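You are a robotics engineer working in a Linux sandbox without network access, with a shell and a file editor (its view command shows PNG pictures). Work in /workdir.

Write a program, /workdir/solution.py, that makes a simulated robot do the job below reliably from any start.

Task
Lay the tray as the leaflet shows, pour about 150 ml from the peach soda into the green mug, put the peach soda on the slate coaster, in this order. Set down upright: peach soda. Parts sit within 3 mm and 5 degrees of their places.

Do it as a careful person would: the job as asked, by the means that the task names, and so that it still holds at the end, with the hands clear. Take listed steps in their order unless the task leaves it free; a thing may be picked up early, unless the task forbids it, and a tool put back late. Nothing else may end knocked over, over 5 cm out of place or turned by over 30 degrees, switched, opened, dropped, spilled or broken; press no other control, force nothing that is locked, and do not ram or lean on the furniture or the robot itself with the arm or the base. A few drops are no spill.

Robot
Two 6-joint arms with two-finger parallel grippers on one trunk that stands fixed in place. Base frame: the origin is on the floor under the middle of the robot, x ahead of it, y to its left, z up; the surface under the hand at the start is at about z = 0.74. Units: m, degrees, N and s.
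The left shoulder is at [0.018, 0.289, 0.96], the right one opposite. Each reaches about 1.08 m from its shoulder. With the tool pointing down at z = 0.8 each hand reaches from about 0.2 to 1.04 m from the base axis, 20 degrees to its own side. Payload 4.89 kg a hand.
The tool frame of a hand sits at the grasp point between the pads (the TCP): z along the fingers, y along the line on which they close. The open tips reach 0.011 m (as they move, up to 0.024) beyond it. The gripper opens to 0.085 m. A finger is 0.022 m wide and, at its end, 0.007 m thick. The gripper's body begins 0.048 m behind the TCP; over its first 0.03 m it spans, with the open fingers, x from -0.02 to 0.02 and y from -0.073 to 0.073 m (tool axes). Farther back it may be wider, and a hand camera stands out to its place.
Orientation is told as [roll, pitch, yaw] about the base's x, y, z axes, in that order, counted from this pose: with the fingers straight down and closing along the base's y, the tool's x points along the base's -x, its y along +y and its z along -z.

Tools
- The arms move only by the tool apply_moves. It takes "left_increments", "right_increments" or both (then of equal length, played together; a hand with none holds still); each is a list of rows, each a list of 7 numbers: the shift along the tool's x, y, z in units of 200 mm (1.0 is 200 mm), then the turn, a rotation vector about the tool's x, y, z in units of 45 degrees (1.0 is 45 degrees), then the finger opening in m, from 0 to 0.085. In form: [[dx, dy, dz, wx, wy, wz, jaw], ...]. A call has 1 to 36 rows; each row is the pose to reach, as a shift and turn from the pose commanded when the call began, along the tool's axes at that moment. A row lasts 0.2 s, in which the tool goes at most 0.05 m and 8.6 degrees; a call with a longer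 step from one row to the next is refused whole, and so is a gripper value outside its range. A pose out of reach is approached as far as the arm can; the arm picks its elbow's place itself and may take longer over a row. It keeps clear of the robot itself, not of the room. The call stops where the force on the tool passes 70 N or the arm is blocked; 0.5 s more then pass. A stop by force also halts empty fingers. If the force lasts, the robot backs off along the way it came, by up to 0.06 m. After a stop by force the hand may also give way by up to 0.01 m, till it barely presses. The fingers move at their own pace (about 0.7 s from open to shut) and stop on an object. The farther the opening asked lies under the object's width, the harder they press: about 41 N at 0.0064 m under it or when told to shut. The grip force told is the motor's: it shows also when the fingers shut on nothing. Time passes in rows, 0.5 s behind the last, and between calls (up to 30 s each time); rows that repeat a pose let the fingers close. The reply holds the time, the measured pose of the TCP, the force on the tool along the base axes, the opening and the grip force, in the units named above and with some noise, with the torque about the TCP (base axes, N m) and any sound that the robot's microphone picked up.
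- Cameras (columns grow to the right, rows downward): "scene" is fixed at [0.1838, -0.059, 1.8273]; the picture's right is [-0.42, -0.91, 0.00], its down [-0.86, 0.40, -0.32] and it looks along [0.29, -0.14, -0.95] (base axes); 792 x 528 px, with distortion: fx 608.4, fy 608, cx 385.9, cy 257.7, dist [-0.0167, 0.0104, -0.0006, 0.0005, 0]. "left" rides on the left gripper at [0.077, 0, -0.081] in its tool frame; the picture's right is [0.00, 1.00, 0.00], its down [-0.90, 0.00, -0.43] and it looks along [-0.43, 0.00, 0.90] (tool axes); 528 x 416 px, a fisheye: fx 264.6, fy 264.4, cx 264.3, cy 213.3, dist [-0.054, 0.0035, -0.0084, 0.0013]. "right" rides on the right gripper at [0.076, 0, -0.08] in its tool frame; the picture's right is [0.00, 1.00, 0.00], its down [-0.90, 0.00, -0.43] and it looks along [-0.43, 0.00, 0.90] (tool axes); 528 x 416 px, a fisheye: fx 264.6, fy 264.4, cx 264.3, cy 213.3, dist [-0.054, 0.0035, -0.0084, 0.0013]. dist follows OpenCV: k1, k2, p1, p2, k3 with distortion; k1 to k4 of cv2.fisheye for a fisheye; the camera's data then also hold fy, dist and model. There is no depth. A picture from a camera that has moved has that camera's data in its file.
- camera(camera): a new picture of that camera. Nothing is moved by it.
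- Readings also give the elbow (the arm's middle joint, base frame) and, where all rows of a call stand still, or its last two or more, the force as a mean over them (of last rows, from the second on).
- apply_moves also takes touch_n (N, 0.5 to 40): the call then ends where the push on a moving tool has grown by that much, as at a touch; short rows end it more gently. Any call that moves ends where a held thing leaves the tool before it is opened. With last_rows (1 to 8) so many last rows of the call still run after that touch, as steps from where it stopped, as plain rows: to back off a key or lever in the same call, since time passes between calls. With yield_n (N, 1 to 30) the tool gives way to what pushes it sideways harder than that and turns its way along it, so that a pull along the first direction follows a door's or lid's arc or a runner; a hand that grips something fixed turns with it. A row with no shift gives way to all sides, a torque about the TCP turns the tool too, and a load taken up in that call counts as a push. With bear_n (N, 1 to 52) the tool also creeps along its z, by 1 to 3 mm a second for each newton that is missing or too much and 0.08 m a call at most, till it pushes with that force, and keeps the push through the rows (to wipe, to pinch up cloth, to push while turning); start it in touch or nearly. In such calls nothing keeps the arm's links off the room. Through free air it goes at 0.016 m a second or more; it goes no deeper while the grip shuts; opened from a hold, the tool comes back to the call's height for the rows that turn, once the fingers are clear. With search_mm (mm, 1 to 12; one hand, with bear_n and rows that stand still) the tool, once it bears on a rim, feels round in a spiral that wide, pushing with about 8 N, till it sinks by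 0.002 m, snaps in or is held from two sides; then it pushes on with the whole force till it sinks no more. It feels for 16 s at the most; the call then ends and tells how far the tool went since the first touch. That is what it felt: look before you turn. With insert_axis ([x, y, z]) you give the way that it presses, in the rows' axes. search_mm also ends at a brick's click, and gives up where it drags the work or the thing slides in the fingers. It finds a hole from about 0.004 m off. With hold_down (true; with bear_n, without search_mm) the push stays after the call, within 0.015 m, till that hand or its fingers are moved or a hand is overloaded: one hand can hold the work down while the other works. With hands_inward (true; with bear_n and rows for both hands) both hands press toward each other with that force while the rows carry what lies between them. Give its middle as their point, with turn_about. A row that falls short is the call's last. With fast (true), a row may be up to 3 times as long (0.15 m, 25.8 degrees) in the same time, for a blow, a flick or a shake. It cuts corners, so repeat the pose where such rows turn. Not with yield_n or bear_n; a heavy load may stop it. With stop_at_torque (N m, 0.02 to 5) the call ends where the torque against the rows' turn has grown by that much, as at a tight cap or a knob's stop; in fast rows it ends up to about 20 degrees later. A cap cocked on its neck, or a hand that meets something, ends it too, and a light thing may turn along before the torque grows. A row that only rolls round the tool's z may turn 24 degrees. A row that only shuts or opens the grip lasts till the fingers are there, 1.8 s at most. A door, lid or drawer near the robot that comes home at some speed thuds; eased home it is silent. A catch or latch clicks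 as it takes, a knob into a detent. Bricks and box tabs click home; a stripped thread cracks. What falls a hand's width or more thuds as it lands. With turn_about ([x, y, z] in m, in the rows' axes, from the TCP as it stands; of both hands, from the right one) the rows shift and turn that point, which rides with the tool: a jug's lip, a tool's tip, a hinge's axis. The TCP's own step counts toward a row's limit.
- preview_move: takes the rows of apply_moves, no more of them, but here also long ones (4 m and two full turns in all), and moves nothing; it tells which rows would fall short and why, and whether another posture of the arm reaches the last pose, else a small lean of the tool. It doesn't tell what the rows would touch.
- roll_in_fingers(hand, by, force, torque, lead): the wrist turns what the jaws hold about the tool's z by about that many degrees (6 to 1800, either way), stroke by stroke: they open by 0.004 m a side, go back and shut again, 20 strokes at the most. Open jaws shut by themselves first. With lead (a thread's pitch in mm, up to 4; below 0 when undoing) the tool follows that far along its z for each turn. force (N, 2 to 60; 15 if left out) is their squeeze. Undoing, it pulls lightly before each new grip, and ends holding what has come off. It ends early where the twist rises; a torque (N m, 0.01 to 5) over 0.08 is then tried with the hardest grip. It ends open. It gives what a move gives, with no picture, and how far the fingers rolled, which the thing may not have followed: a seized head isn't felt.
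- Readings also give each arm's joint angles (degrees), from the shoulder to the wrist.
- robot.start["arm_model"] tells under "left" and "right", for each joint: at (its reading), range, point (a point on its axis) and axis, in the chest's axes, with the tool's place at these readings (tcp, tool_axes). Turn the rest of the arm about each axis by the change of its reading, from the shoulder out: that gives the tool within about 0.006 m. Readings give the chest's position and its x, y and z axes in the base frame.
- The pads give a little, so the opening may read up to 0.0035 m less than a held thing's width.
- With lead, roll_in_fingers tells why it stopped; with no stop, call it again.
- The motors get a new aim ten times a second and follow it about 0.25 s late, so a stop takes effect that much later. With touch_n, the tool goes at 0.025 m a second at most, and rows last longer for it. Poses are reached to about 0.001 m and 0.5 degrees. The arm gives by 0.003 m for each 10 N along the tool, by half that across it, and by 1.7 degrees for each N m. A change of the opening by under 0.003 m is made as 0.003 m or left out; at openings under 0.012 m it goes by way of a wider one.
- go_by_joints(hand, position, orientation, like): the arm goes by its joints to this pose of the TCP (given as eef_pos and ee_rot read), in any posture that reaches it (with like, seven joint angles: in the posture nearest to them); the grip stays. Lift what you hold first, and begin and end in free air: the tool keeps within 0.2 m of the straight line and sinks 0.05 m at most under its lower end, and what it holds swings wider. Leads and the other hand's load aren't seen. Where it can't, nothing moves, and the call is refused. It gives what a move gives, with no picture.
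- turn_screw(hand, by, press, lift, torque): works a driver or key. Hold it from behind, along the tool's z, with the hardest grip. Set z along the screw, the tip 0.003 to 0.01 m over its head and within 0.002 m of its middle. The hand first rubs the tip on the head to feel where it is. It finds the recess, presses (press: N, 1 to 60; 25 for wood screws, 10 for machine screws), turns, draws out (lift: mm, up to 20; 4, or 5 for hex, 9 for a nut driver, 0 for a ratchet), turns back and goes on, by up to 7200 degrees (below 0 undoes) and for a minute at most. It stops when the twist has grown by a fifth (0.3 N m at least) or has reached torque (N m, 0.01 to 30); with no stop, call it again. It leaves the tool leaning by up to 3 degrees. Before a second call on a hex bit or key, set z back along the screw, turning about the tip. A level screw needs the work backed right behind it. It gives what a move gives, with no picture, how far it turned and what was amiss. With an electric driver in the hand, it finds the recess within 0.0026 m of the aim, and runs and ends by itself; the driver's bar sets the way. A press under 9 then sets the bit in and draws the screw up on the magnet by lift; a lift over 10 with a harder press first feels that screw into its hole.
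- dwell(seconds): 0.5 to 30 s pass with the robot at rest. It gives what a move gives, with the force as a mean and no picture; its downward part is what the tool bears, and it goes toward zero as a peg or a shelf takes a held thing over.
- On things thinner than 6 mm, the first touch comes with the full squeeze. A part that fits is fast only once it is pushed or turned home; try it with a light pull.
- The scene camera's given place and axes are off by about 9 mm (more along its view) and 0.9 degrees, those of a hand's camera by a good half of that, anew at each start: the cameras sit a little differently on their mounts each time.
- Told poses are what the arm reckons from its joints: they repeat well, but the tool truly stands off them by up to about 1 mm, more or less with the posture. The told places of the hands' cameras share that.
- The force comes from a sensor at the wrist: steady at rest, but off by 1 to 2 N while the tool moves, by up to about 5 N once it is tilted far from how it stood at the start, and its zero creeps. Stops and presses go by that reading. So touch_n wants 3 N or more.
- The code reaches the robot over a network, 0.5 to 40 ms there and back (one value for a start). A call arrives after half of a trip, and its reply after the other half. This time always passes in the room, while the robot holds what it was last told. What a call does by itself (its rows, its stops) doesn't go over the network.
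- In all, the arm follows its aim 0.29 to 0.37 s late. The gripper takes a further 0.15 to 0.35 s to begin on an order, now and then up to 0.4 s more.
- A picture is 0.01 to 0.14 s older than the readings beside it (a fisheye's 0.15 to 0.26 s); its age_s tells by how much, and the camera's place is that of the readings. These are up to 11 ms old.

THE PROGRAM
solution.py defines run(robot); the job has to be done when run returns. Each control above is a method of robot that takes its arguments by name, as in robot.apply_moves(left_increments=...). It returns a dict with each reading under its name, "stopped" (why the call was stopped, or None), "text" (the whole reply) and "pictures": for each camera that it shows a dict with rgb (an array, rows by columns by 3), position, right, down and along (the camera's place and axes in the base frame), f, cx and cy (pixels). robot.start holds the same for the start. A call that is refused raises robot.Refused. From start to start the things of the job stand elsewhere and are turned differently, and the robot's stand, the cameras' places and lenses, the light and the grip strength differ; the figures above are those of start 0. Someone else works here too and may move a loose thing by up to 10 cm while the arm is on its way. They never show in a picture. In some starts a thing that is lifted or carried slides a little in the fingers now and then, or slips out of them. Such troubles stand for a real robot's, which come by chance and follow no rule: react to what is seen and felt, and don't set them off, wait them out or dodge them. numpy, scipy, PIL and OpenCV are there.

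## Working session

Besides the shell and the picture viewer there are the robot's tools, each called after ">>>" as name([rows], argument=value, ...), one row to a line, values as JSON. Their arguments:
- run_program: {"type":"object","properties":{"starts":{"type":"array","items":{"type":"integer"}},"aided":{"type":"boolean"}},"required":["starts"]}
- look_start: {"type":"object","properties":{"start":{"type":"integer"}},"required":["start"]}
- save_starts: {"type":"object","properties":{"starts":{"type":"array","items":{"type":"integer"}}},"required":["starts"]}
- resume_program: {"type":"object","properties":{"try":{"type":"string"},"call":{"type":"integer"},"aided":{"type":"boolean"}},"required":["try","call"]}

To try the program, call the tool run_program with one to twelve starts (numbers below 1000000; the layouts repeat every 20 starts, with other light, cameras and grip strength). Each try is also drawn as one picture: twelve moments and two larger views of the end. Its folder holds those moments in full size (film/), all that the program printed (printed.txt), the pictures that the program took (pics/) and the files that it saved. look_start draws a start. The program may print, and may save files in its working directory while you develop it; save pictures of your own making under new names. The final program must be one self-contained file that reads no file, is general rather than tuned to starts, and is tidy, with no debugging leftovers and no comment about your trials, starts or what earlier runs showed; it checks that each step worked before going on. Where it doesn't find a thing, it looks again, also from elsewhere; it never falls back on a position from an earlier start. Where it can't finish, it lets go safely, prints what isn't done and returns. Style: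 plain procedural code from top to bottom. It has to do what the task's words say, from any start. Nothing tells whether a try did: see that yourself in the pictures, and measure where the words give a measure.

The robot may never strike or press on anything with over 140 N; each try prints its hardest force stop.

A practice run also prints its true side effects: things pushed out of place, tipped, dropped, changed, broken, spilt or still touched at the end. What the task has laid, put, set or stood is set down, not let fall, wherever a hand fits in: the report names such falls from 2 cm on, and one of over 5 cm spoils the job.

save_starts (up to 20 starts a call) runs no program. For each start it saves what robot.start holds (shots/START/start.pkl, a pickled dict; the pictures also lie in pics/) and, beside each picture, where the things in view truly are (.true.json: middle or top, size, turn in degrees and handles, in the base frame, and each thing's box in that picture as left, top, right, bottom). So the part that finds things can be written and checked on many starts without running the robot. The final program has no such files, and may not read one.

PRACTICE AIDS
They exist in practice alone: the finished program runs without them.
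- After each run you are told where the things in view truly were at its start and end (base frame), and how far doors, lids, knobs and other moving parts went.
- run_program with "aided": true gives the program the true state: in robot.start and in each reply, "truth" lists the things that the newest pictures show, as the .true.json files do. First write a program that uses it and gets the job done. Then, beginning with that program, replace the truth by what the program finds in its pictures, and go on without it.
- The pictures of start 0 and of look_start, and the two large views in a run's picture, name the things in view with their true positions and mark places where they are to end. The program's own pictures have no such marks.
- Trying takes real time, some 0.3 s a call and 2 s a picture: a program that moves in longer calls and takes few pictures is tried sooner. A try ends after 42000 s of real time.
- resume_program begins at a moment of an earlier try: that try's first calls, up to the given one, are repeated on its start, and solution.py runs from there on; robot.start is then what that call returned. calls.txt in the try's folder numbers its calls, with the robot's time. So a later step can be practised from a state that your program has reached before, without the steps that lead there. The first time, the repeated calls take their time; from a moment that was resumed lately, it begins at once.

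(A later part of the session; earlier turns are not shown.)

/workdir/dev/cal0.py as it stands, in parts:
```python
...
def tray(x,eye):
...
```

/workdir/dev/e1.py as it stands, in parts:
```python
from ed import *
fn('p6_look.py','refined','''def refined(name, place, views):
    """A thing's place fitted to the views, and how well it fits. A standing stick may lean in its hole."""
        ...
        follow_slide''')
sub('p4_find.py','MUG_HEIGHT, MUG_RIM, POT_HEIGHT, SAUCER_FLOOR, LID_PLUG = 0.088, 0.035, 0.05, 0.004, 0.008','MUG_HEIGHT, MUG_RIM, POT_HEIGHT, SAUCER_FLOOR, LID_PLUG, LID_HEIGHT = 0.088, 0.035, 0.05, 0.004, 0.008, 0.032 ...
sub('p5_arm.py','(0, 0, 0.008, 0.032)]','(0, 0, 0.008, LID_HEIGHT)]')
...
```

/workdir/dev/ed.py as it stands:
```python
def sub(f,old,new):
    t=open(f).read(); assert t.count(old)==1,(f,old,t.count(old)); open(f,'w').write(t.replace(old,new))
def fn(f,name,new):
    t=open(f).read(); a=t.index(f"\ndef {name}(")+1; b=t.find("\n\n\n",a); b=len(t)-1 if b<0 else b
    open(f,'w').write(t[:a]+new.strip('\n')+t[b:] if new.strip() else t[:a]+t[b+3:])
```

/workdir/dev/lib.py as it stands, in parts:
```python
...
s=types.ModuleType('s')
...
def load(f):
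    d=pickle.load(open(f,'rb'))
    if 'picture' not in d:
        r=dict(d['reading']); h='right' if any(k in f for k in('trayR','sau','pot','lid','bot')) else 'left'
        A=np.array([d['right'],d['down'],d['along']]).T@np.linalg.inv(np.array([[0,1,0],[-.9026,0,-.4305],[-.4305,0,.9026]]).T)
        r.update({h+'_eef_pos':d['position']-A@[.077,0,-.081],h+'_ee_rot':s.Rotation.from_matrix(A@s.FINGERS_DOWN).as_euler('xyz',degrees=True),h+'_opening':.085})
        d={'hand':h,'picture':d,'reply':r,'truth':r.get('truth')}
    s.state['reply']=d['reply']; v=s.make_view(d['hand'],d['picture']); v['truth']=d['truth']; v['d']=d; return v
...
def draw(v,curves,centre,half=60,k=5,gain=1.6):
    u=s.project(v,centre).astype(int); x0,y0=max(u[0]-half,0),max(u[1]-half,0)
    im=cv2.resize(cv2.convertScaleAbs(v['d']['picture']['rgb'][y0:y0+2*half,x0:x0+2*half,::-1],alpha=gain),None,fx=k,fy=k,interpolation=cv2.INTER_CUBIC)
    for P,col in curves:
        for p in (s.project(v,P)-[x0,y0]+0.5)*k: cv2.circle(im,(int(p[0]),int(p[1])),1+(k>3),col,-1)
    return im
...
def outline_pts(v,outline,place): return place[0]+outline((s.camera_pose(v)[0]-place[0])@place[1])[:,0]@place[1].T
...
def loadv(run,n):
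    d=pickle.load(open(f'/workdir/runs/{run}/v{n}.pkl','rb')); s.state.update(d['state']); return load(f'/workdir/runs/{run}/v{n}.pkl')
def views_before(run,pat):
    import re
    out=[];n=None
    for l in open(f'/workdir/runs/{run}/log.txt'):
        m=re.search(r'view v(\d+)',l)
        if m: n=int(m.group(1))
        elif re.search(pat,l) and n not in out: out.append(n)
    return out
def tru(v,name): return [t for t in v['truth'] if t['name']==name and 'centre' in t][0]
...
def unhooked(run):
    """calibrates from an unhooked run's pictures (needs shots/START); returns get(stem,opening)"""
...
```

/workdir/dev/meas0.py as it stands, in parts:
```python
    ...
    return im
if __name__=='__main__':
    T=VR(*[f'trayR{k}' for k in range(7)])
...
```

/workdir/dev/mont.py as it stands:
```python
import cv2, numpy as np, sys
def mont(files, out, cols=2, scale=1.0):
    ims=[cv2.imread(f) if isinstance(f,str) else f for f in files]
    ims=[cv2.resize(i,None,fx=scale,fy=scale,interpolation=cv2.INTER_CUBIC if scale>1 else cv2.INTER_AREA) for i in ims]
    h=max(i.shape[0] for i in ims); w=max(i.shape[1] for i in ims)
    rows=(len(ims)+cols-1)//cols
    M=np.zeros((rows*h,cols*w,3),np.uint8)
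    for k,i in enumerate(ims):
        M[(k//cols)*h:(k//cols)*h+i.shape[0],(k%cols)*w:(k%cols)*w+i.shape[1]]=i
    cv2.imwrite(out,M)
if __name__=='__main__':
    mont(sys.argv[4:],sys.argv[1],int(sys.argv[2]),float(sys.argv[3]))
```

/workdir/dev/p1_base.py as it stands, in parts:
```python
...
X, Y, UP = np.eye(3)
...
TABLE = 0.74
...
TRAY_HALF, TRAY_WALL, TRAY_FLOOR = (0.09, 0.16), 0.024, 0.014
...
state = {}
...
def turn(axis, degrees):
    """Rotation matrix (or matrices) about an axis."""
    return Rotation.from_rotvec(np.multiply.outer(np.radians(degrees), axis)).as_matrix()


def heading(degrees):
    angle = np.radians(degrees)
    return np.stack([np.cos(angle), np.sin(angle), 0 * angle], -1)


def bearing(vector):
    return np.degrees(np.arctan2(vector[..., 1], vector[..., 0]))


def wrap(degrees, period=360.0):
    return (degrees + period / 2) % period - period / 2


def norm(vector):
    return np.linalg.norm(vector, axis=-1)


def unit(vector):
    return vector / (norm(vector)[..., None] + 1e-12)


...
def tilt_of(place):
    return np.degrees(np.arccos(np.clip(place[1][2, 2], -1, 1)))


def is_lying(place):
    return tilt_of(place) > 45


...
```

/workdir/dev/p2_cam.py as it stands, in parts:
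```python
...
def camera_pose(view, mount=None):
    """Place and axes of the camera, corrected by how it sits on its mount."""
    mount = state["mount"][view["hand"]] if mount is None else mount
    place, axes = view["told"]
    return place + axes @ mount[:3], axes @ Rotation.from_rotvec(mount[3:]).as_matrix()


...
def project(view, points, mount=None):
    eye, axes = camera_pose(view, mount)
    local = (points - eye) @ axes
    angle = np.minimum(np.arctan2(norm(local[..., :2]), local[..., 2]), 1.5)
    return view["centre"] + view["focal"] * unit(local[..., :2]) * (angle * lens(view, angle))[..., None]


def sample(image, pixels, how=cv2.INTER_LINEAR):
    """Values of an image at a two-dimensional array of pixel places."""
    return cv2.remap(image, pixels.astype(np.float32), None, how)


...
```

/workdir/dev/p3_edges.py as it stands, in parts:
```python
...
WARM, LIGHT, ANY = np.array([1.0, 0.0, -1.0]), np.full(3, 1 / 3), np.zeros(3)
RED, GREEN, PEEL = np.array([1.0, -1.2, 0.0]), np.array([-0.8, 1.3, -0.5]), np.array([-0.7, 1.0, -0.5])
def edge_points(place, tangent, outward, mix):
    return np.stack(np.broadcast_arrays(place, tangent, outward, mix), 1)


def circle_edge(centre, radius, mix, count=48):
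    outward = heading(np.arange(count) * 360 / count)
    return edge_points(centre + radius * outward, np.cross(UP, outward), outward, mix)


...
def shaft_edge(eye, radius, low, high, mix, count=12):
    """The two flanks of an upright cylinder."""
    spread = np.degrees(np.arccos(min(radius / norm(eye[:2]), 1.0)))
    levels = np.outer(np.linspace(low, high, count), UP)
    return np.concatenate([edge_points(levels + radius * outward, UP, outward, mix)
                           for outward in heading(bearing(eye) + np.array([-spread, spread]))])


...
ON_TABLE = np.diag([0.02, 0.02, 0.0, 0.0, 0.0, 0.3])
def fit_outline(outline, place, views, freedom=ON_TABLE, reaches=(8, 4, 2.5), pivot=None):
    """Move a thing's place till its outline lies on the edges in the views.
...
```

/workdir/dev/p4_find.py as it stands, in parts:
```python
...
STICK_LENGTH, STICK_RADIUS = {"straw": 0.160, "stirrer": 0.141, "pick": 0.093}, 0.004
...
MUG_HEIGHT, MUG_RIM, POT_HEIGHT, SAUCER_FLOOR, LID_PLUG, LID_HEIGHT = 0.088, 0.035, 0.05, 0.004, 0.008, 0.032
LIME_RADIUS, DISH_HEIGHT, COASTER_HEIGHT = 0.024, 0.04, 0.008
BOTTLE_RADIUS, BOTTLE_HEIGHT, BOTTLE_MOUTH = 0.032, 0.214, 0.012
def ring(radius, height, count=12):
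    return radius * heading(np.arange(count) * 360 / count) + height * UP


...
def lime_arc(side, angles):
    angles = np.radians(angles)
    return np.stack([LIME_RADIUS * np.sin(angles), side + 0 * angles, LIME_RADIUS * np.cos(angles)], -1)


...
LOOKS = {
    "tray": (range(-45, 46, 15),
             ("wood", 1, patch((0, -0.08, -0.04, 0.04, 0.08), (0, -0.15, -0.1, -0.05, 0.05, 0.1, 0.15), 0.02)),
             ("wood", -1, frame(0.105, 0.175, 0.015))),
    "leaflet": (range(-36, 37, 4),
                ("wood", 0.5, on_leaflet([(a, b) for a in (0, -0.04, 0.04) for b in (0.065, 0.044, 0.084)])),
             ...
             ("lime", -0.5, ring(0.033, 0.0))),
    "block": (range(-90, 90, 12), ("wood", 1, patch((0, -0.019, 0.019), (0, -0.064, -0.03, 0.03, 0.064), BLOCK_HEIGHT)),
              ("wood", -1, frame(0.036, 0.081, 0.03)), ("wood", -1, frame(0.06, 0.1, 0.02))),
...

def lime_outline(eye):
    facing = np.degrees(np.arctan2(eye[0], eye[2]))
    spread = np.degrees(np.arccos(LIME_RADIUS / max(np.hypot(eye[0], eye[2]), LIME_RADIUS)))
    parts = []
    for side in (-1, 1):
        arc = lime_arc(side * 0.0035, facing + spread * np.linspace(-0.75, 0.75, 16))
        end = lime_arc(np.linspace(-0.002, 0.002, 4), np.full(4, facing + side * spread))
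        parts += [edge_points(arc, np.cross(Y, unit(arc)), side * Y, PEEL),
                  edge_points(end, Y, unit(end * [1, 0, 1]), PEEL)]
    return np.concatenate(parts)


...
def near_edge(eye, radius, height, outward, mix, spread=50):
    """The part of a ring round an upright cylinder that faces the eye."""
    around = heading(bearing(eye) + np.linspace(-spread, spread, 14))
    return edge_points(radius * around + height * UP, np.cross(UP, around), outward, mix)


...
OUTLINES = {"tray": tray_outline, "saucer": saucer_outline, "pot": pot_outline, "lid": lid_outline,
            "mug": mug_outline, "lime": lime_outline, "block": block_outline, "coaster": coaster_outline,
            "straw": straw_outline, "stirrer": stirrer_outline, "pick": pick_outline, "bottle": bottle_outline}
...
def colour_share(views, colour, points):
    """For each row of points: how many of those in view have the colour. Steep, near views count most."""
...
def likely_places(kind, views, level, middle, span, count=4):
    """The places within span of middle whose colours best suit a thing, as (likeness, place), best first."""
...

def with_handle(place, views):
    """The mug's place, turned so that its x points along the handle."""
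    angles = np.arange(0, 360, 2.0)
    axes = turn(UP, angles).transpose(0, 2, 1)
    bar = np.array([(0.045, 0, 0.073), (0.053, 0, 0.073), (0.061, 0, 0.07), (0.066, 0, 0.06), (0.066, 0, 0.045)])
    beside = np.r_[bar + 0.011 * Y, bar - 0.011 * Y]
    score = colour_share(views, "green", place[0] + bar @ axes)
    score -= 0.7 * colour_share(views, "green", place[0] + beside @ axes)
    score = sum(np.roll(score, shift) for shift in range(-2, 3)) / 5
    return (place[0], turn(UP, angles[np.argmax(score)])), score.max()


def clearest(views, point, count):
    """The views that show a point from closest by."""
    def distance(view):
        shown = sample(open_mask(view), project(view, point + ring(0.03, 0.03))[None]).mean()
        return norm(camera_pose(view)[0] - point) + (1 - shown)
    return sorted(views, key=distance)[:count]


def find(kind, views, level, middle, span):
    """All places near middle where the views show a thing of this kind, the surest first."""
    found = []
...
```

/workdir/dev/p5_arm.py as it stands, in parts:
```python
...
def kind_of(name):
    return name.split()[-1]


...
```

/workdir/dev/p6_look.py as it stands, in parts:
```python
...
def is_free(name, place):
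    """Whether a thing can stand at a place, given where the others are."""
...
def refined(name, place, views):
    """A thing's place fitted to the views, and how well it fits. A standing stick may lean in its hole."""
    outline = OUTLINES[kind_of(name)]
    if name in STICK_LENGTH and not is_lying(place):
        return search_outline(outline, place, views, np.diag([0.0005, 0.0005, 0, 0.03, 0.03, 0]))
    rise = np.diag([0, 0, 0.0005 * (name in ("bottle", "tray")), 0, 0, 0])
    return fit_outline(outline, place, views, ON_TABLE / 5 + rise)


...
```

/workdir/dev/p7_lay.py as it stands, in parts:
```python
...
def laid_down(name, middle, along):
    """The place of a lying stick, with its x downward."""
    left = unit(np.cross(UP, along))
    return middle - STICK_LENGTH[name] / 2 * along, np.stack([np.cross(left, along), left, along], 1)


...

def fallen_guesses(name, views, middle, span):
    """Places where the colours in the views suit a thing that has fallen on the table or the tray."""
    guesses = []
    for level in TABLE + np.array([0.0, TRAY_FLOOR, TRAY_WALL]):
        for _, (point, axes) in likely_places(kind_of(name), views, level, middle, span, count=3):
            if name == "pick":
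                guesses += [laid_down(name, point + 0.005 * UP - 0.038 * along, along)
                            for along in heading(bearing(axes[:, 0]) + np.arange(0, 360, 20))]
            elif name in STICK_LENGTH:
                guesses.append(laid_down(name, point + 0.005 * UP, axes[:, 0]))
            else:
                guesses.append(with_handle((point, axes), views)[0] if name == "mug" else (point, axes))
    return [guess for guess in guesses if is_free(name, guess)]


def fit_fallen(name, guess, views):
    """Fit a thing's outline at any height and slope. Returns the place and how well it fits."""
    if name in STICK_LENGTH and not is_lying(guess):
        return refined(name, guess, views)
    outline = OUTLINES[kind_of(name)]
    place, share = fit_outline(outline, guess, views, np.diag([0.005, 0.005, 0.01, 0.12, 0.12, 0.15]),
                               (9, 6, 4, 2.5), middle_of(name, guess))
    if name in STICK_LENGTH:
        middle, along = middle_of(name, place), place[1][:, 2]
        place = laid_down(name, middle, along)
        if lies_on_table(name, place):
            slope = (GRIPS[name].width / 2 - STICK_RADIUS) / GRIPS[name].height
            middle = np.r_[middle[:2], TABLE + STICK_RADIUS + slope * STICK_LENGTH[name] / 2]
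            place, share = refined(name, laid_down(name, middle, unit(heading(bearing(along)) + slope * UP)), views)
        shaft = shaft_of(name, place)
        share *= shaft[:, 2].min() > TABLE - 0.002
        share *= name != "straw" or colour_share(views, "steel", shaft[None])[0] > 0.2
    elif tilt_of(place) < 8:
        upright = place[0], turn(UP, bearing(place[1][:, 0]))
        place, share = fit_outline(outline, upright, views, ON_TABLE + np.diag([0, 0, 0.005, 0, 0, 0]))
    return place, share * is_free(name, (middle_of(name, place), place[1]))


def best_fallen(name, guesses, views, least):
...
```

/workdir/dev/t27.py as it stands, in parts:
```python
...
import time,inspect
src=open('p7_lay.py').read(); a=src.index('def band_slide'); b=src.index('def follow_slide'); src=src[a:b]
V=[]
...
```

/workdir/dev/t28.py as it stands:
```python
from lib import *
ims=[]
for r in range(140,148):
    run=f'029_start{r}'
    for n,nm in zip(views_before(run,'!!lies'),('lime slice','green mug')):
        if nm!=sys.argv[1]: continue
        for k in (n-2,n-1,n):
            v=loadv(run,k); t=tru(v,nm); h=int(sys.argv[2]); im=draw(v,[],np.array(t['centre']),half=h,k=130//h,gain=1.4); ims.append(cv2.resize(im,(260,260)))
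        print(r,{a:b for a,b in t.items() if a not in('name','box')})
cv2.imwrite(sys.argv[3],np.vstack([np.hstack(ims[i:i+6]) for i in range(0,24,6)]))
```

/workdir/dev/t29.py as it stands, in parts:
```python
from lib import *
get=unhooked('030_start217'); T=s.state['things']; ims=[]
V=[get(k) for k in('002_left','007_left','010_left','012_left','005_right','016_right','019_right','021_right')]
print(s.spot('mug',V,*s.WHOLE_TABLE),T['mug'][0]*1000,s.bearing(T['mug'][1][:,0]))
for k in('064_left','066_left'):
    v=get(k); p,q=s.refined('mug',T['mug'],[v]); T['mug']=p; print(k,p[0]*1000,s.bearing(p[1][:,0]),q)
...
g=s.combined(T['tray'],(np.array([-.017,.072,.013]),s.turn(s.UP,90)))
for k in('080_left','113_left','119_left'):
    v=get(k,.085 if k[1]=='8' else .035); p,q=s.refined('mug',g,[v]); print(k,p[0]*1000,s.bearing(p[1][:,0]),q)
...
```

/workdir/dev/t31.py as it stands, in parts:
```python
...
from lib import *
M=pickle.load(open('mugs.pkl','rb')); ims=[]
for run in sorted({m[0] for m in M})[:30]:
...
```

View /tmp/a2.png

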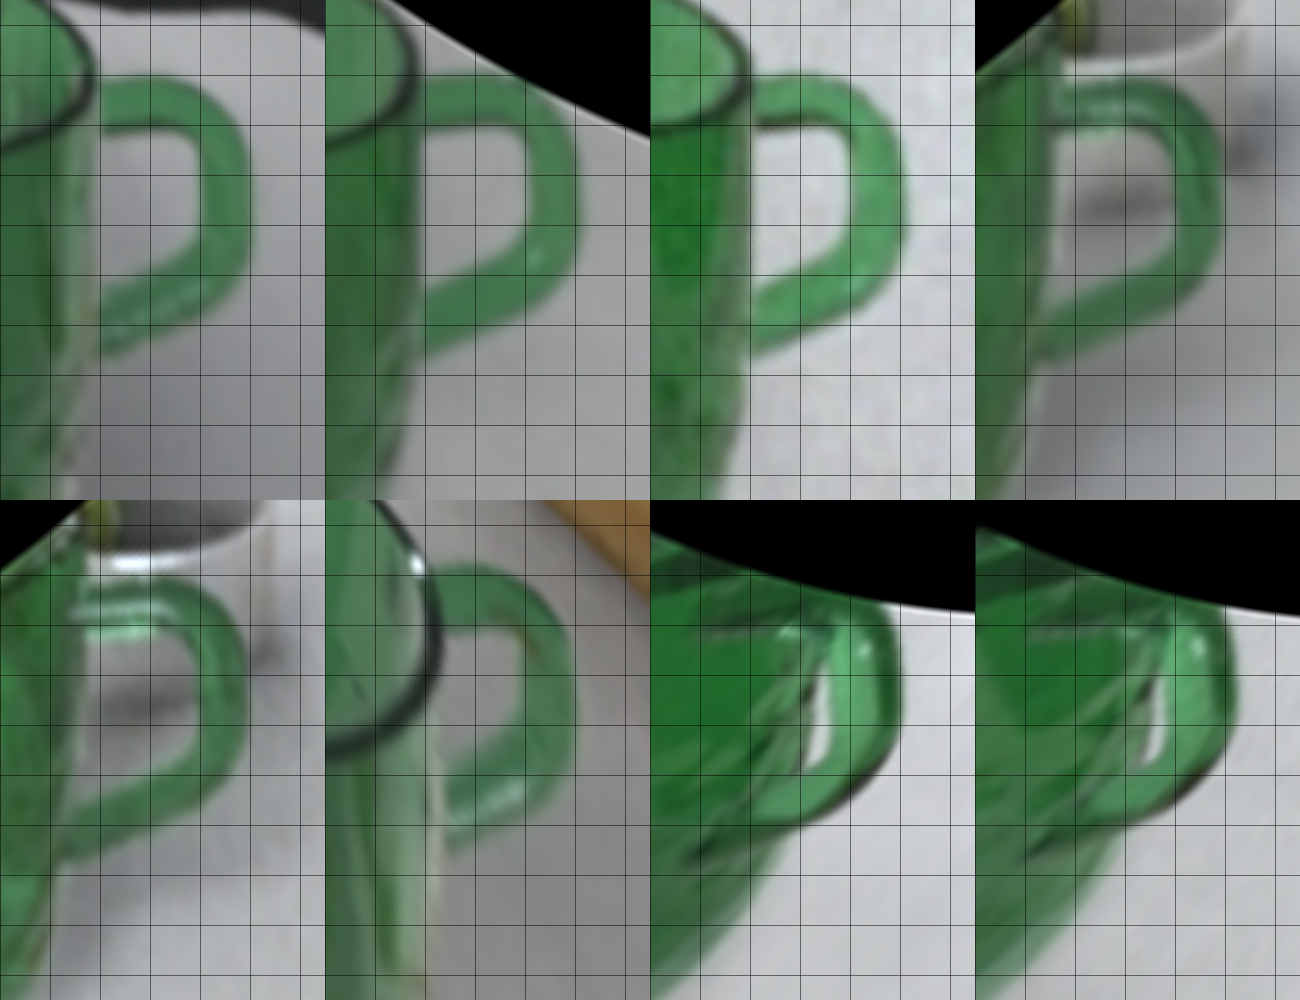

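```bash
cd /workdir/dev && cat > t32.py <<'EOF'
from lib import *
M=[m for m in pickle.load(open('mugs.pkl','rb')) if m[2]!='load']
D=[]
for run,n,k,c,yaw in M:
    v=loadv(run,n); D.append((v,dict(s.state['mount']),np.array(c),yaw,run,n,k))
get=unhooked('030_start217')
for k,c,y,o in(('064_left',[.555,.332,.784],98,.085),('066_left',[.555,.332,.784],98,.085),('080_left',[.674,.189,.797],84,.085),('113_left',[.674,.189,.797],84,.035),('119_left',[.674,.189,.797],84,.035)):
    D.append((get(k,o),dict(s.state['mount']),np.array(c),y,'217',k,0))
K=np.array([(42,74),(50,74.5),(57,73.5),(62.5,69),(65,62),(65.5,52),(64,44),(59,38.5),(50,34),(42,30.5)])/1000
def make(R,mix,N=19):
    H=np.stack([np.interp(np.linspace(0,9,N),range(10),c) for c in (K[:,0],0*K[:,0],K[:,1])],1)
    def f(eye):
        t=s.unit(np.gradient(H,axis=0)); a=s.unit(np.cross(t,H-eye))
        e=np.concatenate([s.edge_points(H+sd*R*a,t,sd*a,mix) for sd in(-1,1)])
        g=s.norm(np.cross(s.unit(e[:,0]-eye)[:,None],H-eye)).min(1)
        return np.concatenate([s.circle_edge(s.MUG_HEIGHT*s.UP,.037,-s.LIGHT,40),s.circle_edge(s.MUG_HEIGHT*s.UP,.0338,s.LIGHT,40),e[g>.93*R]])
    return f
def test(nm,f):
    E=[];P=[];Q=[]
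    for v,m,c,yaw,run,n,k in D:
        s.state['mount']=m; foot=c-s.turn(s.UP,yaw)@[.0175,0,.044]; r=[]
        for d in(-5,0,5):
            p,q=s.fit_outline(f,(foot,s.turn(s.UP,yaw+d)),[v],s.ON_TABLE/5); r.append(s.wrap(s.bearing(p[1][:,0])-yaw))
            if d==0: P.append(s.norm(p[0]-foot)); Q.append(q)
        E.append(r)
    E=np.array(E); print(nm,'rms',np.sqrt((E**2).mean(0)),'>2.5:',(abs(E)>2.5).sum(0),'max',abs(E).max(0),'pos',np.mean(P)*1000,'q',np.percentile(Q,[0,5,50]),'217',E[-5:,2],flush=True)
    return E
if __name__=='__main__':
    test('old',s.mug_outline)
    for R in(.0045,.005): E=test(R,make(R,s.GREEN))
    E=test('any',make(.0047,s.ANY))
    E=test('mix',make(.0047,np.array([-1.2,1.0,-.2])))
EOF
OMP_NUM_THREADS=1 timeout 550 python3 t32.py
```

```text
left 0.9893162393162394 [689.09  99.66 740.  ] [-2.62  3.21 -0.81  3.56  8.75 13.81]
right 0.9786324786324786 [689.48  99.97 740.  ] [ 1.88  2.17 -0.76  5.39  2.6   3.7 ]
old rms [1.71 0.55 3.57] >2.5: [ 39   0 112] max [5.01 2.27 8.6 ] pos 1.0099893646671547 q [0.58 0.72 0.84] 217 [3.5  5.58 5.17 6.72 5.96]
0.0045 rms [0.96 0.4  1.01] >2.5: [7 0 7] max [8.44 1.14 8.75] pos 1.0101508243364745 q [0.63 0.7  0.86] 217 [-0.26 -0.21  0.37  0.78  0.68]
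0.005 rms [1.14 0.51 0.97] >2.5: [7 0 4] max [9.55 1.67 9.13] pos 1.0105399090110088 q [0.57 0.66 0.82] 217 [-0.03 -0.19  0.31  0.73  1.06]
any rms [2.54 0.58 3.27] >2.5: [39  0 53] max [ 9.96  1.63 10.56] pos 1.0109001195958487 q [0.59 0.7  0.88] 217 [-0.35  4.04  1.05  1.08  0.88]
mix rms [1.1  0.43 1.33] >2.5: [12  0 10] max [9.22 1.3  9.58] pos 1.0088926904876232 q [0.57 0.69 0.87] 217 [-0.23 -0.28  0.5   0.69  0.66]
```

```bash
cd /workdir/dev && cat ed.py && cat > /tmp/e.py <<'EOF'
import sys; sys.path.insert(0,'/workdir/dev')
from ed import *
fn('p4_find.py','mug_outline','''def handle_edge(eye):
    """The flanks of the mug's handle, where no other part of the handle lies before or behind them."""
    line = np.array([(x, 0.0, z) for x, z in HANDLE_LINE])
    line = np.insert(line, range(1, len(line)), (line[1:] + line[:-1]) / 2, 0)
    tangents = unit(np.gradient(line, axis=0))
    across = unit(np.cross(tangents, line - eye))
    edge = np.concatenate([edge_points(line + HANDLE_RADIUS * side, tangents, side, GREEN)
                           for side in (across, -across)])
    return edge[norm(np.cross(unit(edge[:, None, 0] - eye), line - eye)).min(1) > 0.93 * HANDLE_RADIUS]


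def mug_outline(eye):
    return np.concatenate([circle_edge(MUG_HEIGHT * UP, 0.037, -LIGHT, 40),
                           circle_edge(MUG_HEIGHT * UP, 0.0338, LIGHT, 40), handle_edge(eye)])
''')
sub('p4_find.py','LIME_RADIUS, DISH_HEIGHT,','''HANDLE_LINE = ((0.042, 0.074), (0.05, 0.0745), (0.057, 0.0735), (0.0625, 0.069), (0.065, 0.062),
               (0.0655, 0.052), (0.064, 0.044), (0.059, 0.0385), (0.05, 0.034), (0.042, 0.0305))
HANDLE_RADIUS = 0.0045
LIME_RADIUS, DISH_HEIGHT,''')
sub('p6_look.py','''    return fit_outline(outline, place, views, ON_TABLE / 5 + rise)
''','''    return max((fit_outline(outline, (place[0], place[1] @ turn(UP, spin)), views, ON_TABLE / 5 + rise)
                for spin in ((0, -6, 6) if name == "mug" else (0,))), key=lambda fit: fit[1])
''')
EOF
python3 /tmp/e.py && cat > t33.py <<'EOF'
from t32 import *
E=[];Q=[]
for v,m,c,yaw,run,n,k in D:
    s.state['mount']=m; foot=c-s.turn(s.UP,yaw)@[.0175,0,.044]; r=[];qq=[]
    for d in(-9,-4,0,4,9):
        p,q=s.refined('mug',(foot,s.turn(s.UP,yaw+d)),[v]); r.append(s.wrap(s.bearing(p[1][:,0])-yaw)); qq.append(q)
    E.append(r); Q.append(qq)
    if max(map(abs,r))>2: print(run,n,k,np.array(r),np.array(qq))
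E=np.array(E); print('rms',np.sqrt((E**2).mean(0)),'>2.5:',(abs(E)>2.5).sum(0),'max',abs(E).max(0),np.percentile(Q,[0,5,50]))
EOF
OMP_NUM_THREADS=1 timeout 570 python3 t33.py
```

```text
def sub(f,old,new):
    t=open(f).read(); assert t.count(old)==1,(f,old,t.count(old)); open(f,'w').write(t.replace(old,new))
def fn(f,name,new):
    t=open(f).read(); a=t.index(f"\ndef {name}(")+1; b=t.find("\n\n\n",a); b=len(t)-1 if b<0 else b
    open(f,'w').write(t[:a]+new.strip('\n')+t[b:] if new.strip() else t[:a]+t[b+3:])
left 0.9893162393162394 [689.09  99.66 740.  ] [-2.62  3.21 -0.81  3.56  8.75 13.81]
right 0.9786324786324786 [689.48  99.97 740.  ] [ 1.88  2.17 -0.76  5.39  2.6   3.7 ]
020_start208 64 6 [-21.04  -0.16  -0.09   0.1    0.37] [0.67 0.65 0.65 0.66 0.67]
rms [1.44 0.39 0.41 0.42 0.43] >2.5: [1 0 0 0 0] max [21.04  1.03  1.29  1.14  1.35] [0.62 0.71 0.86]
```

```bash
cd /workdir/dev && mkdir -p bak6 && cp p[0-9]_*.py bak6/; cat t_surv.py; OMP_NUM_THREADS=1 python3 t28.py 'lime slice' 32 /tmp/a2.png; cat dropper.py x15.py
```

```text
# margin between true and best false candidates in the survey
from lib import *
import time
NM={'saucer':'cork saucer','pot':'olive pot','lid':'olive pot lid','mug':'green mug','lime':'lime slice','block':'straw block','coaster':'slate coaster','bottle':'peach soda'}
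s.FLOOR=float(sys.argv[2]) if len(sys.argv)>2 else 0
R={k:([],[]) for k in NM}
for d in sorted(glob.glob('../runs/013_*')+glob.glob('../runs/009_*'))[int(sys.argv[1])::2]:
    run=d.split('/')[-1]; loadv(run,9); th=s.state['things']; s.state['things']={k:th[k] for k in('tray','leaflet')}
    V=[load(f'{d}/v{n}.pkl') for n in range(1,9)]; T=truths(V)
    for k,n in NM.items():
        for sc,p in s.likely_places(k,V,.78 if k=='lime' else .74,*s.WHOLE_TABLE):
            near=s.clearest(V,p[0],2)
            if k=='bottle': p2,q=s.fit_outline(s.bottle_outline,p,V,reaches=(14,7,4,2.5))
            else: p,q=s.fit_outline(s.OUTLINES[k],p,near)
            if k=='mug': p,hd=s.with_handle(p,V); p,q=s.fit_outline(s.OUTLINES[k],p,near,reaches=(4,2.5))
            e=min(s.norm((t['centre']-p[0])[:2]) for t in T if t['name']==n)
            if s.is_free(k,p): R[k][int(e>.03)].append((round(sc+q,2),round(sc,2),round(q,2),run[-2:]))
for k,(a,b) in R.items(): print(k,len(a),'true low sc',min(x[1] for x in a),'low q',min(x[2] for x in a),'low sum',min(a)[0],'| false',*[f'{x[1]}/{x[2]}@{x[3]}' for x in sorted(b)[::-1][:4]])
140 {'centre': [0.644, 0.132, 0.764], 'size': [0.048, 0.007, 0.048], 'yaw': 2.0, 'tilt': 31, 'foot_top_z': [0.731, 0.797]}
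141 {'centre': [0.541, 0.2, 0.751], 'size': [0.048, 0.007, 0.048], 'yaw': -115.0, 'tilt': 90, 'foot_top_z': [0.748, 0.755]}
142 {'centre': [0.526, 0.302, 0.743], 'size': [0.048, 0.007, 0.048], 'yaw': 14.0, 'tilt': 90, 'foot_top_z': [0.74, 0.747]}
143 {'centre': [0.632, 0.293, 0.743], 'size': [0.048, 0.007, 0.048], 'yaw': -5.0, 'tilt': 90, 'foot_top_z': [0.74, 0.747]}
144 {'centre': [0.588, 0.314, 0.743], 'size': [0.048, 0.007, 0.048], 'yaw': 16.0, 'tilt': 90, 'foot_top_z': [0.74, 0.747]}
145 {'centre': [0.533, 0.341, 0.764], 'size': [0.048, 0.007, 0.048], 'yaw': -2.0, 'tilt': 0, 'foot_top_z': [0.74, 0.788]}
146 {'centre': [0.646, 0.298, 0.767], 'size': [0.048, 0.007, 0.048], 'yaw': 0.0, 'tilt': 112, 'foot_top_z': [0.755, 0.779]}
147 {'centre': [0.371, 0.274, 0.747], 'size': [0.048, 0.007, 0.048], 'yaw': -64.0, 'tilt': 90, 'foot_top_z': [0.744, 0.751]}

# ======== dev: let things fall on purpose during the carry
import os
RNG=np.random.default_rng(int.from_bytes(os.urandom(4),'little'))
class Dropper:
    def __init__(s,r): s.r=r; s.start=r.start; s.Refused=r.Refused
    def __getattr__(s,k): return getattr(s.r,k)
    def apply_moves(s,**k):
        for hand,(name,_) in state['load'].items():
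            rows=k.get(hand+'_increments')
            if rows and DEV.get('carry') and name in DEV['drop']:
                DEV['drop'].remove(name); n=int(RNG.integers(0,min(max(len(rows)-5,1),9))); rows=[list(r) for r in rows[:n+4]]
                for r in rows[n:]: r[6]=min(r[6]+0.025,WIDE)
                log('!!DROPPING',name,n)
                r=s.r.apply_moves(**{hand+'_increments':rows}); r=dict(s.r.dwell(seconds=1.0)); r['stopped']='the held thing left the tool'; return r
        return s.r.apply_moves(**k)
wrapped('route',lambda *a:DEV.update(carry=True))
wrapped('move',lambda *a,**k:DEV.update(carry=False))
_run2=run
def run(robot):
    DEV['drop']=DROPS(); print('drops',DEV['drop']); _run2(Dropper(robot))

def DROPS(): return []
def run(robot):
    robot=Dropper(robot); state.clear()
    state.update(robot=robot, reply=robot.start, things={}, load={}, width={}, taken={}, laid=set(),
                 jaw=dict.fromkeys(HANDS, WIDE), mount={hand: np.zeros(6) for hand in HANDS})
    DEV['drop']=[]; survey(); T=state['things']; keep=dict(T)
    for n in ('lime','mug'):
        T['left saucer']=goal_of('left saucer'); T['mug']=goal_of('mug'); g=goal_of(n); T.update({k:keep[k] for k in ('mug','left saucer')})
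        _g=goal_of; globals()['goal_of']=lambda m:g if m==n else _g(m)
        try:
            h=take(n); DEV['drop']=[n]; set_down(h)
        except RuntimeError as e: log('!!FAILED',n,e)
        globals()['goal_of']=_g
        h=next(iter(state['load'])); state['load'].clear(); T.pop(n); look_down(h,measured(h)[0])
        L=[t for t in DEV['truth'] if t['name']==NM[n] and 'centre' in t]
        if L: views_round(np.array(L[0]['centre'])); log('!!lies',L[0]); print(n,L[0]['centre'],L[0]['tilt'])
```

View /tmp/a2.png

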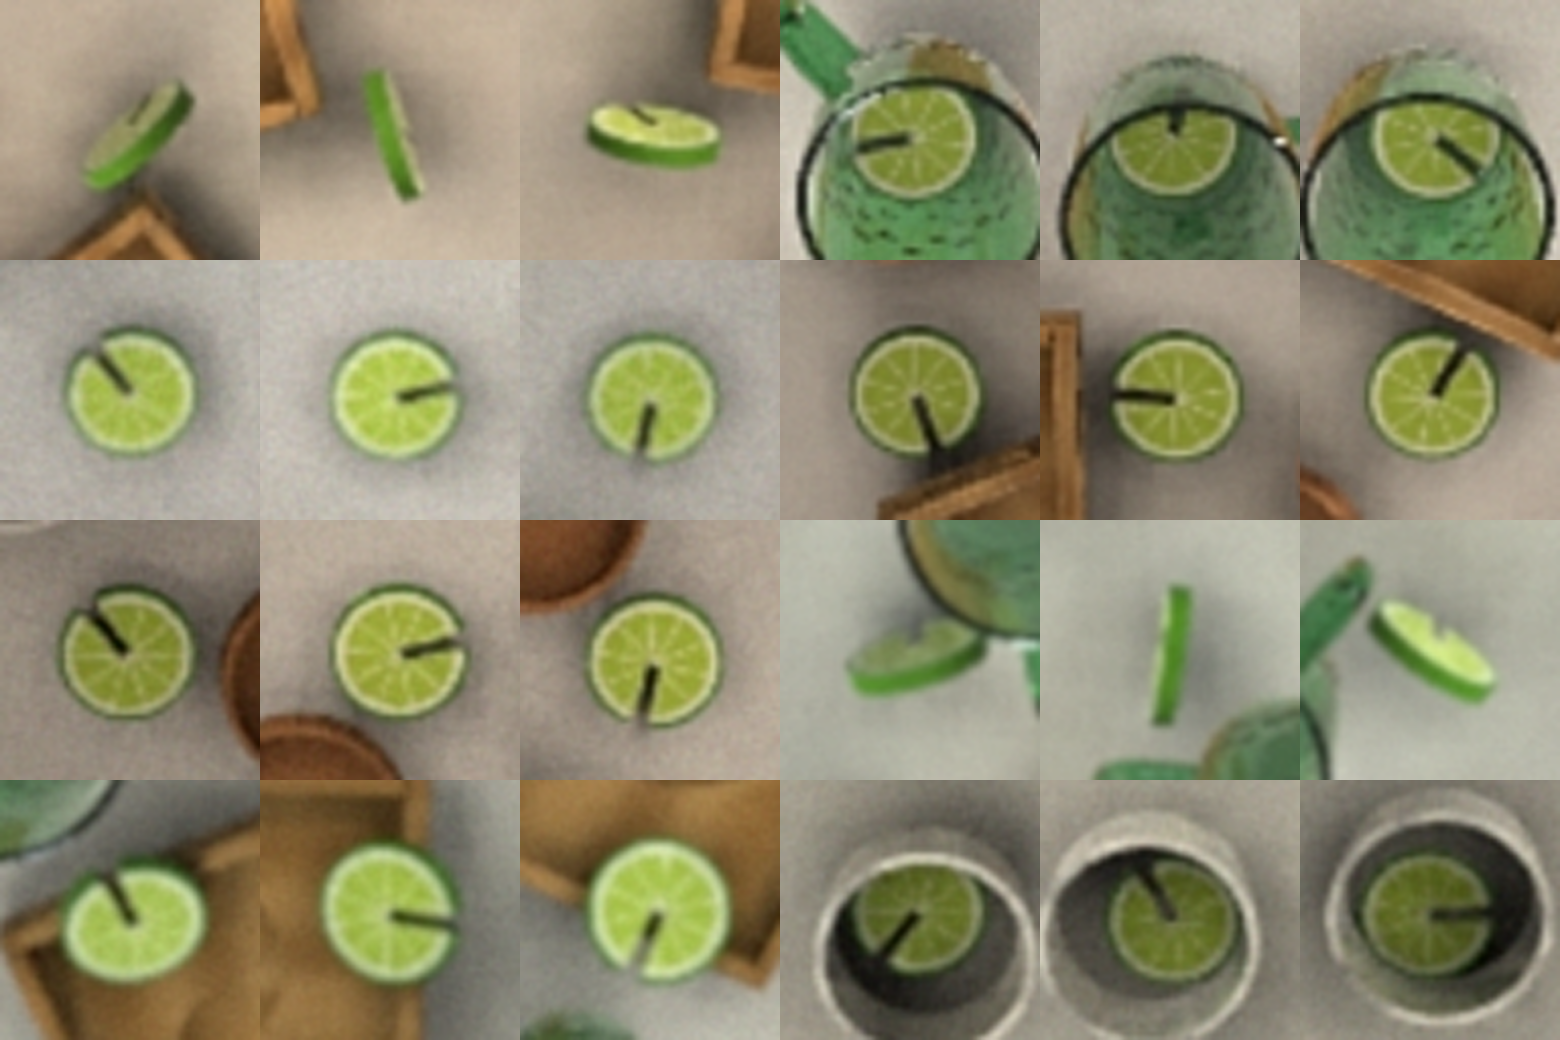

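```bash
cd /workdir/dev && cat > /tmp/e.py <<'EOF'
import sys; sys.path.insert(0,'/workdir/dev')
from ed import *
sub('p4_find.py','''    "block": (range(-90, 90, 12)''','''    "lying mug": ((0,), ("green", 1, np.r_[ring(0, 0.036, 1), ring(0.02, 0.036, 6), ring(0.038, 0.036)]),
                  ("green", -1, ring(0.08, 0.036))),
    "lying lime": ((0,), ("lime", 1, np.r_[ring(0.008, 0.007, 6), ring(0.017, 0.007)]),
                   ("lime", -1, ring(0.03, 0.007))),
    "block": (range(-90, 90, 12)''')
fn('p4_find.py','mug_outline','''def mug_outline(eye):
    """The dark rim and the handle; from the side, the flanks and the near edges of rim and foot."""
    if eye[2] > 0.7 * norm(eye[:2]):
        body = [circle_edge(MUG_HEIGHT * UP, 0.037, -LIGHT, 40), circle_edge(MUG_HEIGHT * UP, 0.0338, LIGHT, 40)]
    else:
        body = [shaft_edge(eye, 0.031 + 0.068 * height, height, height, ANY, 1) for height in np.arange(0.01, 0.085, 0.006)]
        body += [near_edge(eye, 0.037, MUG_HEIGHT, UP, ANY, 60), near_edge(eye, 0.03, 0.0, -UP, ANY, 60)]
    return np.concatenate([*body, handle_edge(eye)])
''')
sub('p4_find.py','''def lime_outline(eye):
''','''def lime_face(eye):
    """The ring of pith and the sides of the slit, on the face that is turned to the eye."""
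    face = 0.0035 * np.sign(eye[1]) * Y
    outward = unit(lime_arc(0.0, np.linspace(-160, 160, 28)))
    slit = face - np.outer(np.linspace(0.004, 0.019, 8), UP)
    return np.concatenate([edge_points(face + 0.022 * outward, np.cross(Y, outward), outward, LIGHT),
                           *(edge_points(slit + 0.0018 * side, UP, side, -LIGHT) for side in (X, -X))])


def lime_outline(eye):
    if abs(eye[1]) > 2 * np.hypot(eye[0], eye[2]):
        return lime_face(eye)
''')
fn('p4_find.py','with_handle','''def with_handle(place, views):
    """The mug's place, turned about its axis so that its x points along the handle."""
    turns = place[1] @ turn(UP, np.arange(0, 360, 2.0))
    bar = np.array([(0.045, 0, 0.073), (0.053, 0, 0.073), (0.061, 0, 0.07), (0.066, 0, 0.06), (0.066, 0, 0.045)])
    beside = np.r_[bar + 0.011 * Y, bar - 0.011 * Y]
    if is_lying(place):
        beside = bar + 0.011 * unit(bar - [0.045, 0, 0.055])
    score = sum(weight * colour_share(views, "green", place[0] + probes @ turns.transpose(0, 2, 1))
                for weight, probes in ((1, bar), (-0.7, beside)))
    score = sum(np.roll(score, shift) for shift in range(-2, 3)) / 5
    return (place[0], turns[np.argmax(score)]), score.max()


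def with_slit(place, views):
    """The lime's place, rolled so that its z points away from the slit."""
    sights = [unit(camera_pose(view)[0] - place[0]) @ place[1][:, 1] for view in views]
    best = np.argmax(np.abs(sights))
    rolls = place[1] @ turn(Y, np.arange(0, 360, 3.0))
    slit = 0.0035 * np.sign(sights[best]) * Y - np.outer(np.linspace(0.005, 0.017, 7), UP)
    colours = sample(views[best]["image"], project(views[best], place[0] + slit @ rolls.transpose(0, 2, 1)))
    return place[0], rolls[np.argmin(colours.sum(1) @ (WARM + PEEL + LIGHT))]
''')
fn('p7_lay.py','fallen_guesses','''def fallen_guesses(name, views, middle, span):
    """Places where the colours in the views suit a thing that has fallen on the table or the tray."""
    guesses = toppled_guesses(name, views, middle, span) if f"lying {name}" in LOOKS else []
    for level in TABLE + LIME_RADIUS * (name == "lime") + np.array([0.0, TRAY_FLOOR, TRAY_WALL]):
        for _, (point, axes) in likely_places(kind_of(name), views, level, middle, span, count=3):
            if name == "pick":
                guesses += [laid_down(name, point + 0.005 * UP - 0.038 * along, along)
                            for along in heading(bearing(axes[:, 0]) + np.arange(0, 360, 20))]
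            elif name in STICK_LENGTH:
                guesses.append(laid_down(name, point + 0.005 * UP, axes[:, 0]))
            else:
                guesses.append(with_handle((point, axes), views)[0] if name == "mug" else (point, axes))
    return [guess for guess in guesses if is_free(name, guess)]
''')
sub('p7_lay.py','''def fallen_guesses(''','''def toppled_guesses(name, views, middle, span):
    """Places where the colours in the views suit the mug on its side or the lime on its face."""
    guesses = []
    for level in (TABLE, TABLE + TRAY_FLOOR):
        for _, (point, _) in likely_places(f"lying {name}", views, level, middle, span, count=2):
            if name == "lime":
                guesses.append(with_slit((point + 0.0035 * UP, turn(X, 90)), views))
            else:
                guesses += [with_handle((point + 0.035 * UP - MUG_HEIGHT / 2 * axes[:, 2], axes), views)[0]
                            for axes in turn(UP, np.arange(0, 360, 20.0)) @ turn(Y, 86)]
    return guesses


def fallen_guesses(''')
sub('p7_lay.py','''    elif tilt_of(place) < 8:
        upright = place[0], turn(UP, bearing(place[1][:, 0]))
        place, share = fit_outline(outline, upright, views, ON_TABLE + np.diag([0, 0, 0.005, 0, 0, 0]))
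''','''    elif tilt_of(place) < 8:
        upright = place[0], turn(UP, bearing(place[1][:, 0]))
        place, share = fit_outline(outline, upright, views, ON_TABLE + np.diag([0, 0, 0.005, 0, 0, 0]))
    if name == "lime" and place[0][2] < TABLE + MUG_HEIGHT:
        place = with_slit(place, views)
''')
EOF
python3 /tmp/e.py && cat > t34.py <<'EOF'
from lib import *
import time
name=sys.argv[1]; nm={'lime':'lime slice','mug':'green mug'}[name]; ims=[]; out={}
for r in range(140,148):
    run=f'029_start{r}'; n=views_before(run,'!!lies')[name=='mug']; V=[loadv(run,k) for k in range(n-3,n+1)]; t=tru(V[-1],nm); t0=time.time()
    mid=[.0175,0,.044] if name=='mug' else [0,0,0]
    def fits(g,V): return sorted([s.fit_fallen(name,x,V) for x in g],key=lambda f:-f[1])
    F1=fits(s.fallen_guesses(name,V[:1],*s.WHOLE_TABLE),V[:1])
    F=fits([f[0] for f in F1[:1]]+s.fallen_guesses(name,V[1:],t['centre'][:2],.2),V[1:])
    p,q=F[0]; other=[f[1] for f in F if f[0][1][:,2]@p[1][:,2]<.9 or f[0][1][:,0]@p[1][:,0]<.9]
    print(r,'first',[(round(f[1],2),round(1000*s.norm(f[0][0]+f[0][1]@mid-t['centre']))) for f in F1[:1]],'q %.2f next %.2f'%(q,max(other+[0])),'err',(p[0]+p[1]@mid-t['centre'])*1000,'tilt %.0f/%d yaw %.0f/%d xz %.2f'%(s.tilt_of(p),t['tilt'],s.bearing(p[1][:,0]),t['yaw'],p[1][2,0]),'%.0fs'%(time.time()-t0),flush=True)
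    out[r]=p,n
    for v in V[1:]:
        h=32 if name=='lime' else 65; ims.append(cv2.resize(draw(v,[(outline_pts(v,s.OUTLINES[name],p),(0,0,255))],np.array(t['centre']),half=h,k=130//h,gain=1.4),(260,260)))
pickle.dump(out,open(f'fallen/{name}29.pkl','wb'))
cv2.imwrite(f'/tmp/{name}.png',np.vstack([np.hstack(ims[i:i+6]) for i in range(0,24,6)]))
EOF
export OMP_NUM_THREADS=1; (python3 t34.py lime > /tmp/l.txt 2>&1 &) ; python3 t34.py mug; cat /tmp/l.txt
```

```text
140 first [(np.float64(0.56), 11)] q 0.45 next 0.33 err [-6.62 -4.77  5.08] tilt 76/75 yaw 72/47 xz 0.93 14s
141 first [(np.float64(0.53), 13)] q 0.47 next 0.46 err [-11.96  -2.51   7.27] tilt 81/79 yaw 50/20 xz 0.96 15s
142 first [(np.float64(0.5), 19)] q 0.49 next 0.45 err [-0.71  1.39  0.45] tilt 76/74 yaw 38/39 xz 0.89 14s
143 first [(np.float64(0.91), 2)] q 0.85 next 0.58 err [ 1.24 -0.7  -0.31] tilt 89/89 yaw 111/111 xz -0.48 14s
144 first [(np.float64(0.56), 43)] q 0.60 next 0.59 err [-14.84   8.98  25.62] tilt 88/89 yaw -147/-28 xz 1.00 13s
145 first [(np.float64(0.51), 44)] q 0.43 next 0.38 err [  1.81  22.83 -25.91] tilt 87/89 yaw 87/-90 xz -0.82 14s
146 first [(np.float64(0.54), 28)] q 0.42 next 0.38 err [-19.69  -4.02  13.2 ] tilt 79/78 yaw 133/20 xz 0.98 14s
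147 first [(np.float64(0.91), 5)] q 0.81 next 0.50 err [ 1.12  0.77 -0.92] tilt 89/89 yaw 154/154 xz -0.48 13s
140 first [(np.float64(0.95), 1)] q 0.97 next 0.21 err [ 0.16 -0.41 -0.07] tilt 27/31 yaw 2/2 xz 0.45 2s
141 first [(np.float64(0.86), 3)] q 0.70 next 0.23 err [-0.12 -0.62  1.12] tilt 90/90 yaw 65/-115 xz 0.01 1s
142 first [(np.float64(1.0), 1)] q 1.00 next 0.29 err [-0.04  1.17 -0.09] tilt 90/90 yaw 15/14 xz 0.00 2s
143 first [(np.float64(1.0), 1)] q 1.00 next 0.28 err [ 1.03 -0.1   0.42] tilt 91/90 yaw 174/-5 xz -0.01 1s
144 first [(np.float64(1.0), 2)] q 1.00 next 0.30 err [-1.01  1.27  1.13] tilt 90/90 yaw 17/16 xz 0.01 1s
145 first [(np.float64(0.95), 2)] q 0.93 next 0.21 err [ 0.92 -1.32 -1.09] tilt 3/0 yaw -2/-2 xz 0.05 2s
146 first [(np.float64(1.0), 7)] q 0.81 next 0.28 err [-1.03 -1.82  1.36] tilt 109/112 yaw -2/0 xz 0.04 2s
147 first [(np.float64(1.0), 2)] q 0.89 next 0.27 err [1.59 0.19 0.68] tilt 91/90 yaw 113/-64 xz 0.01 2s
```

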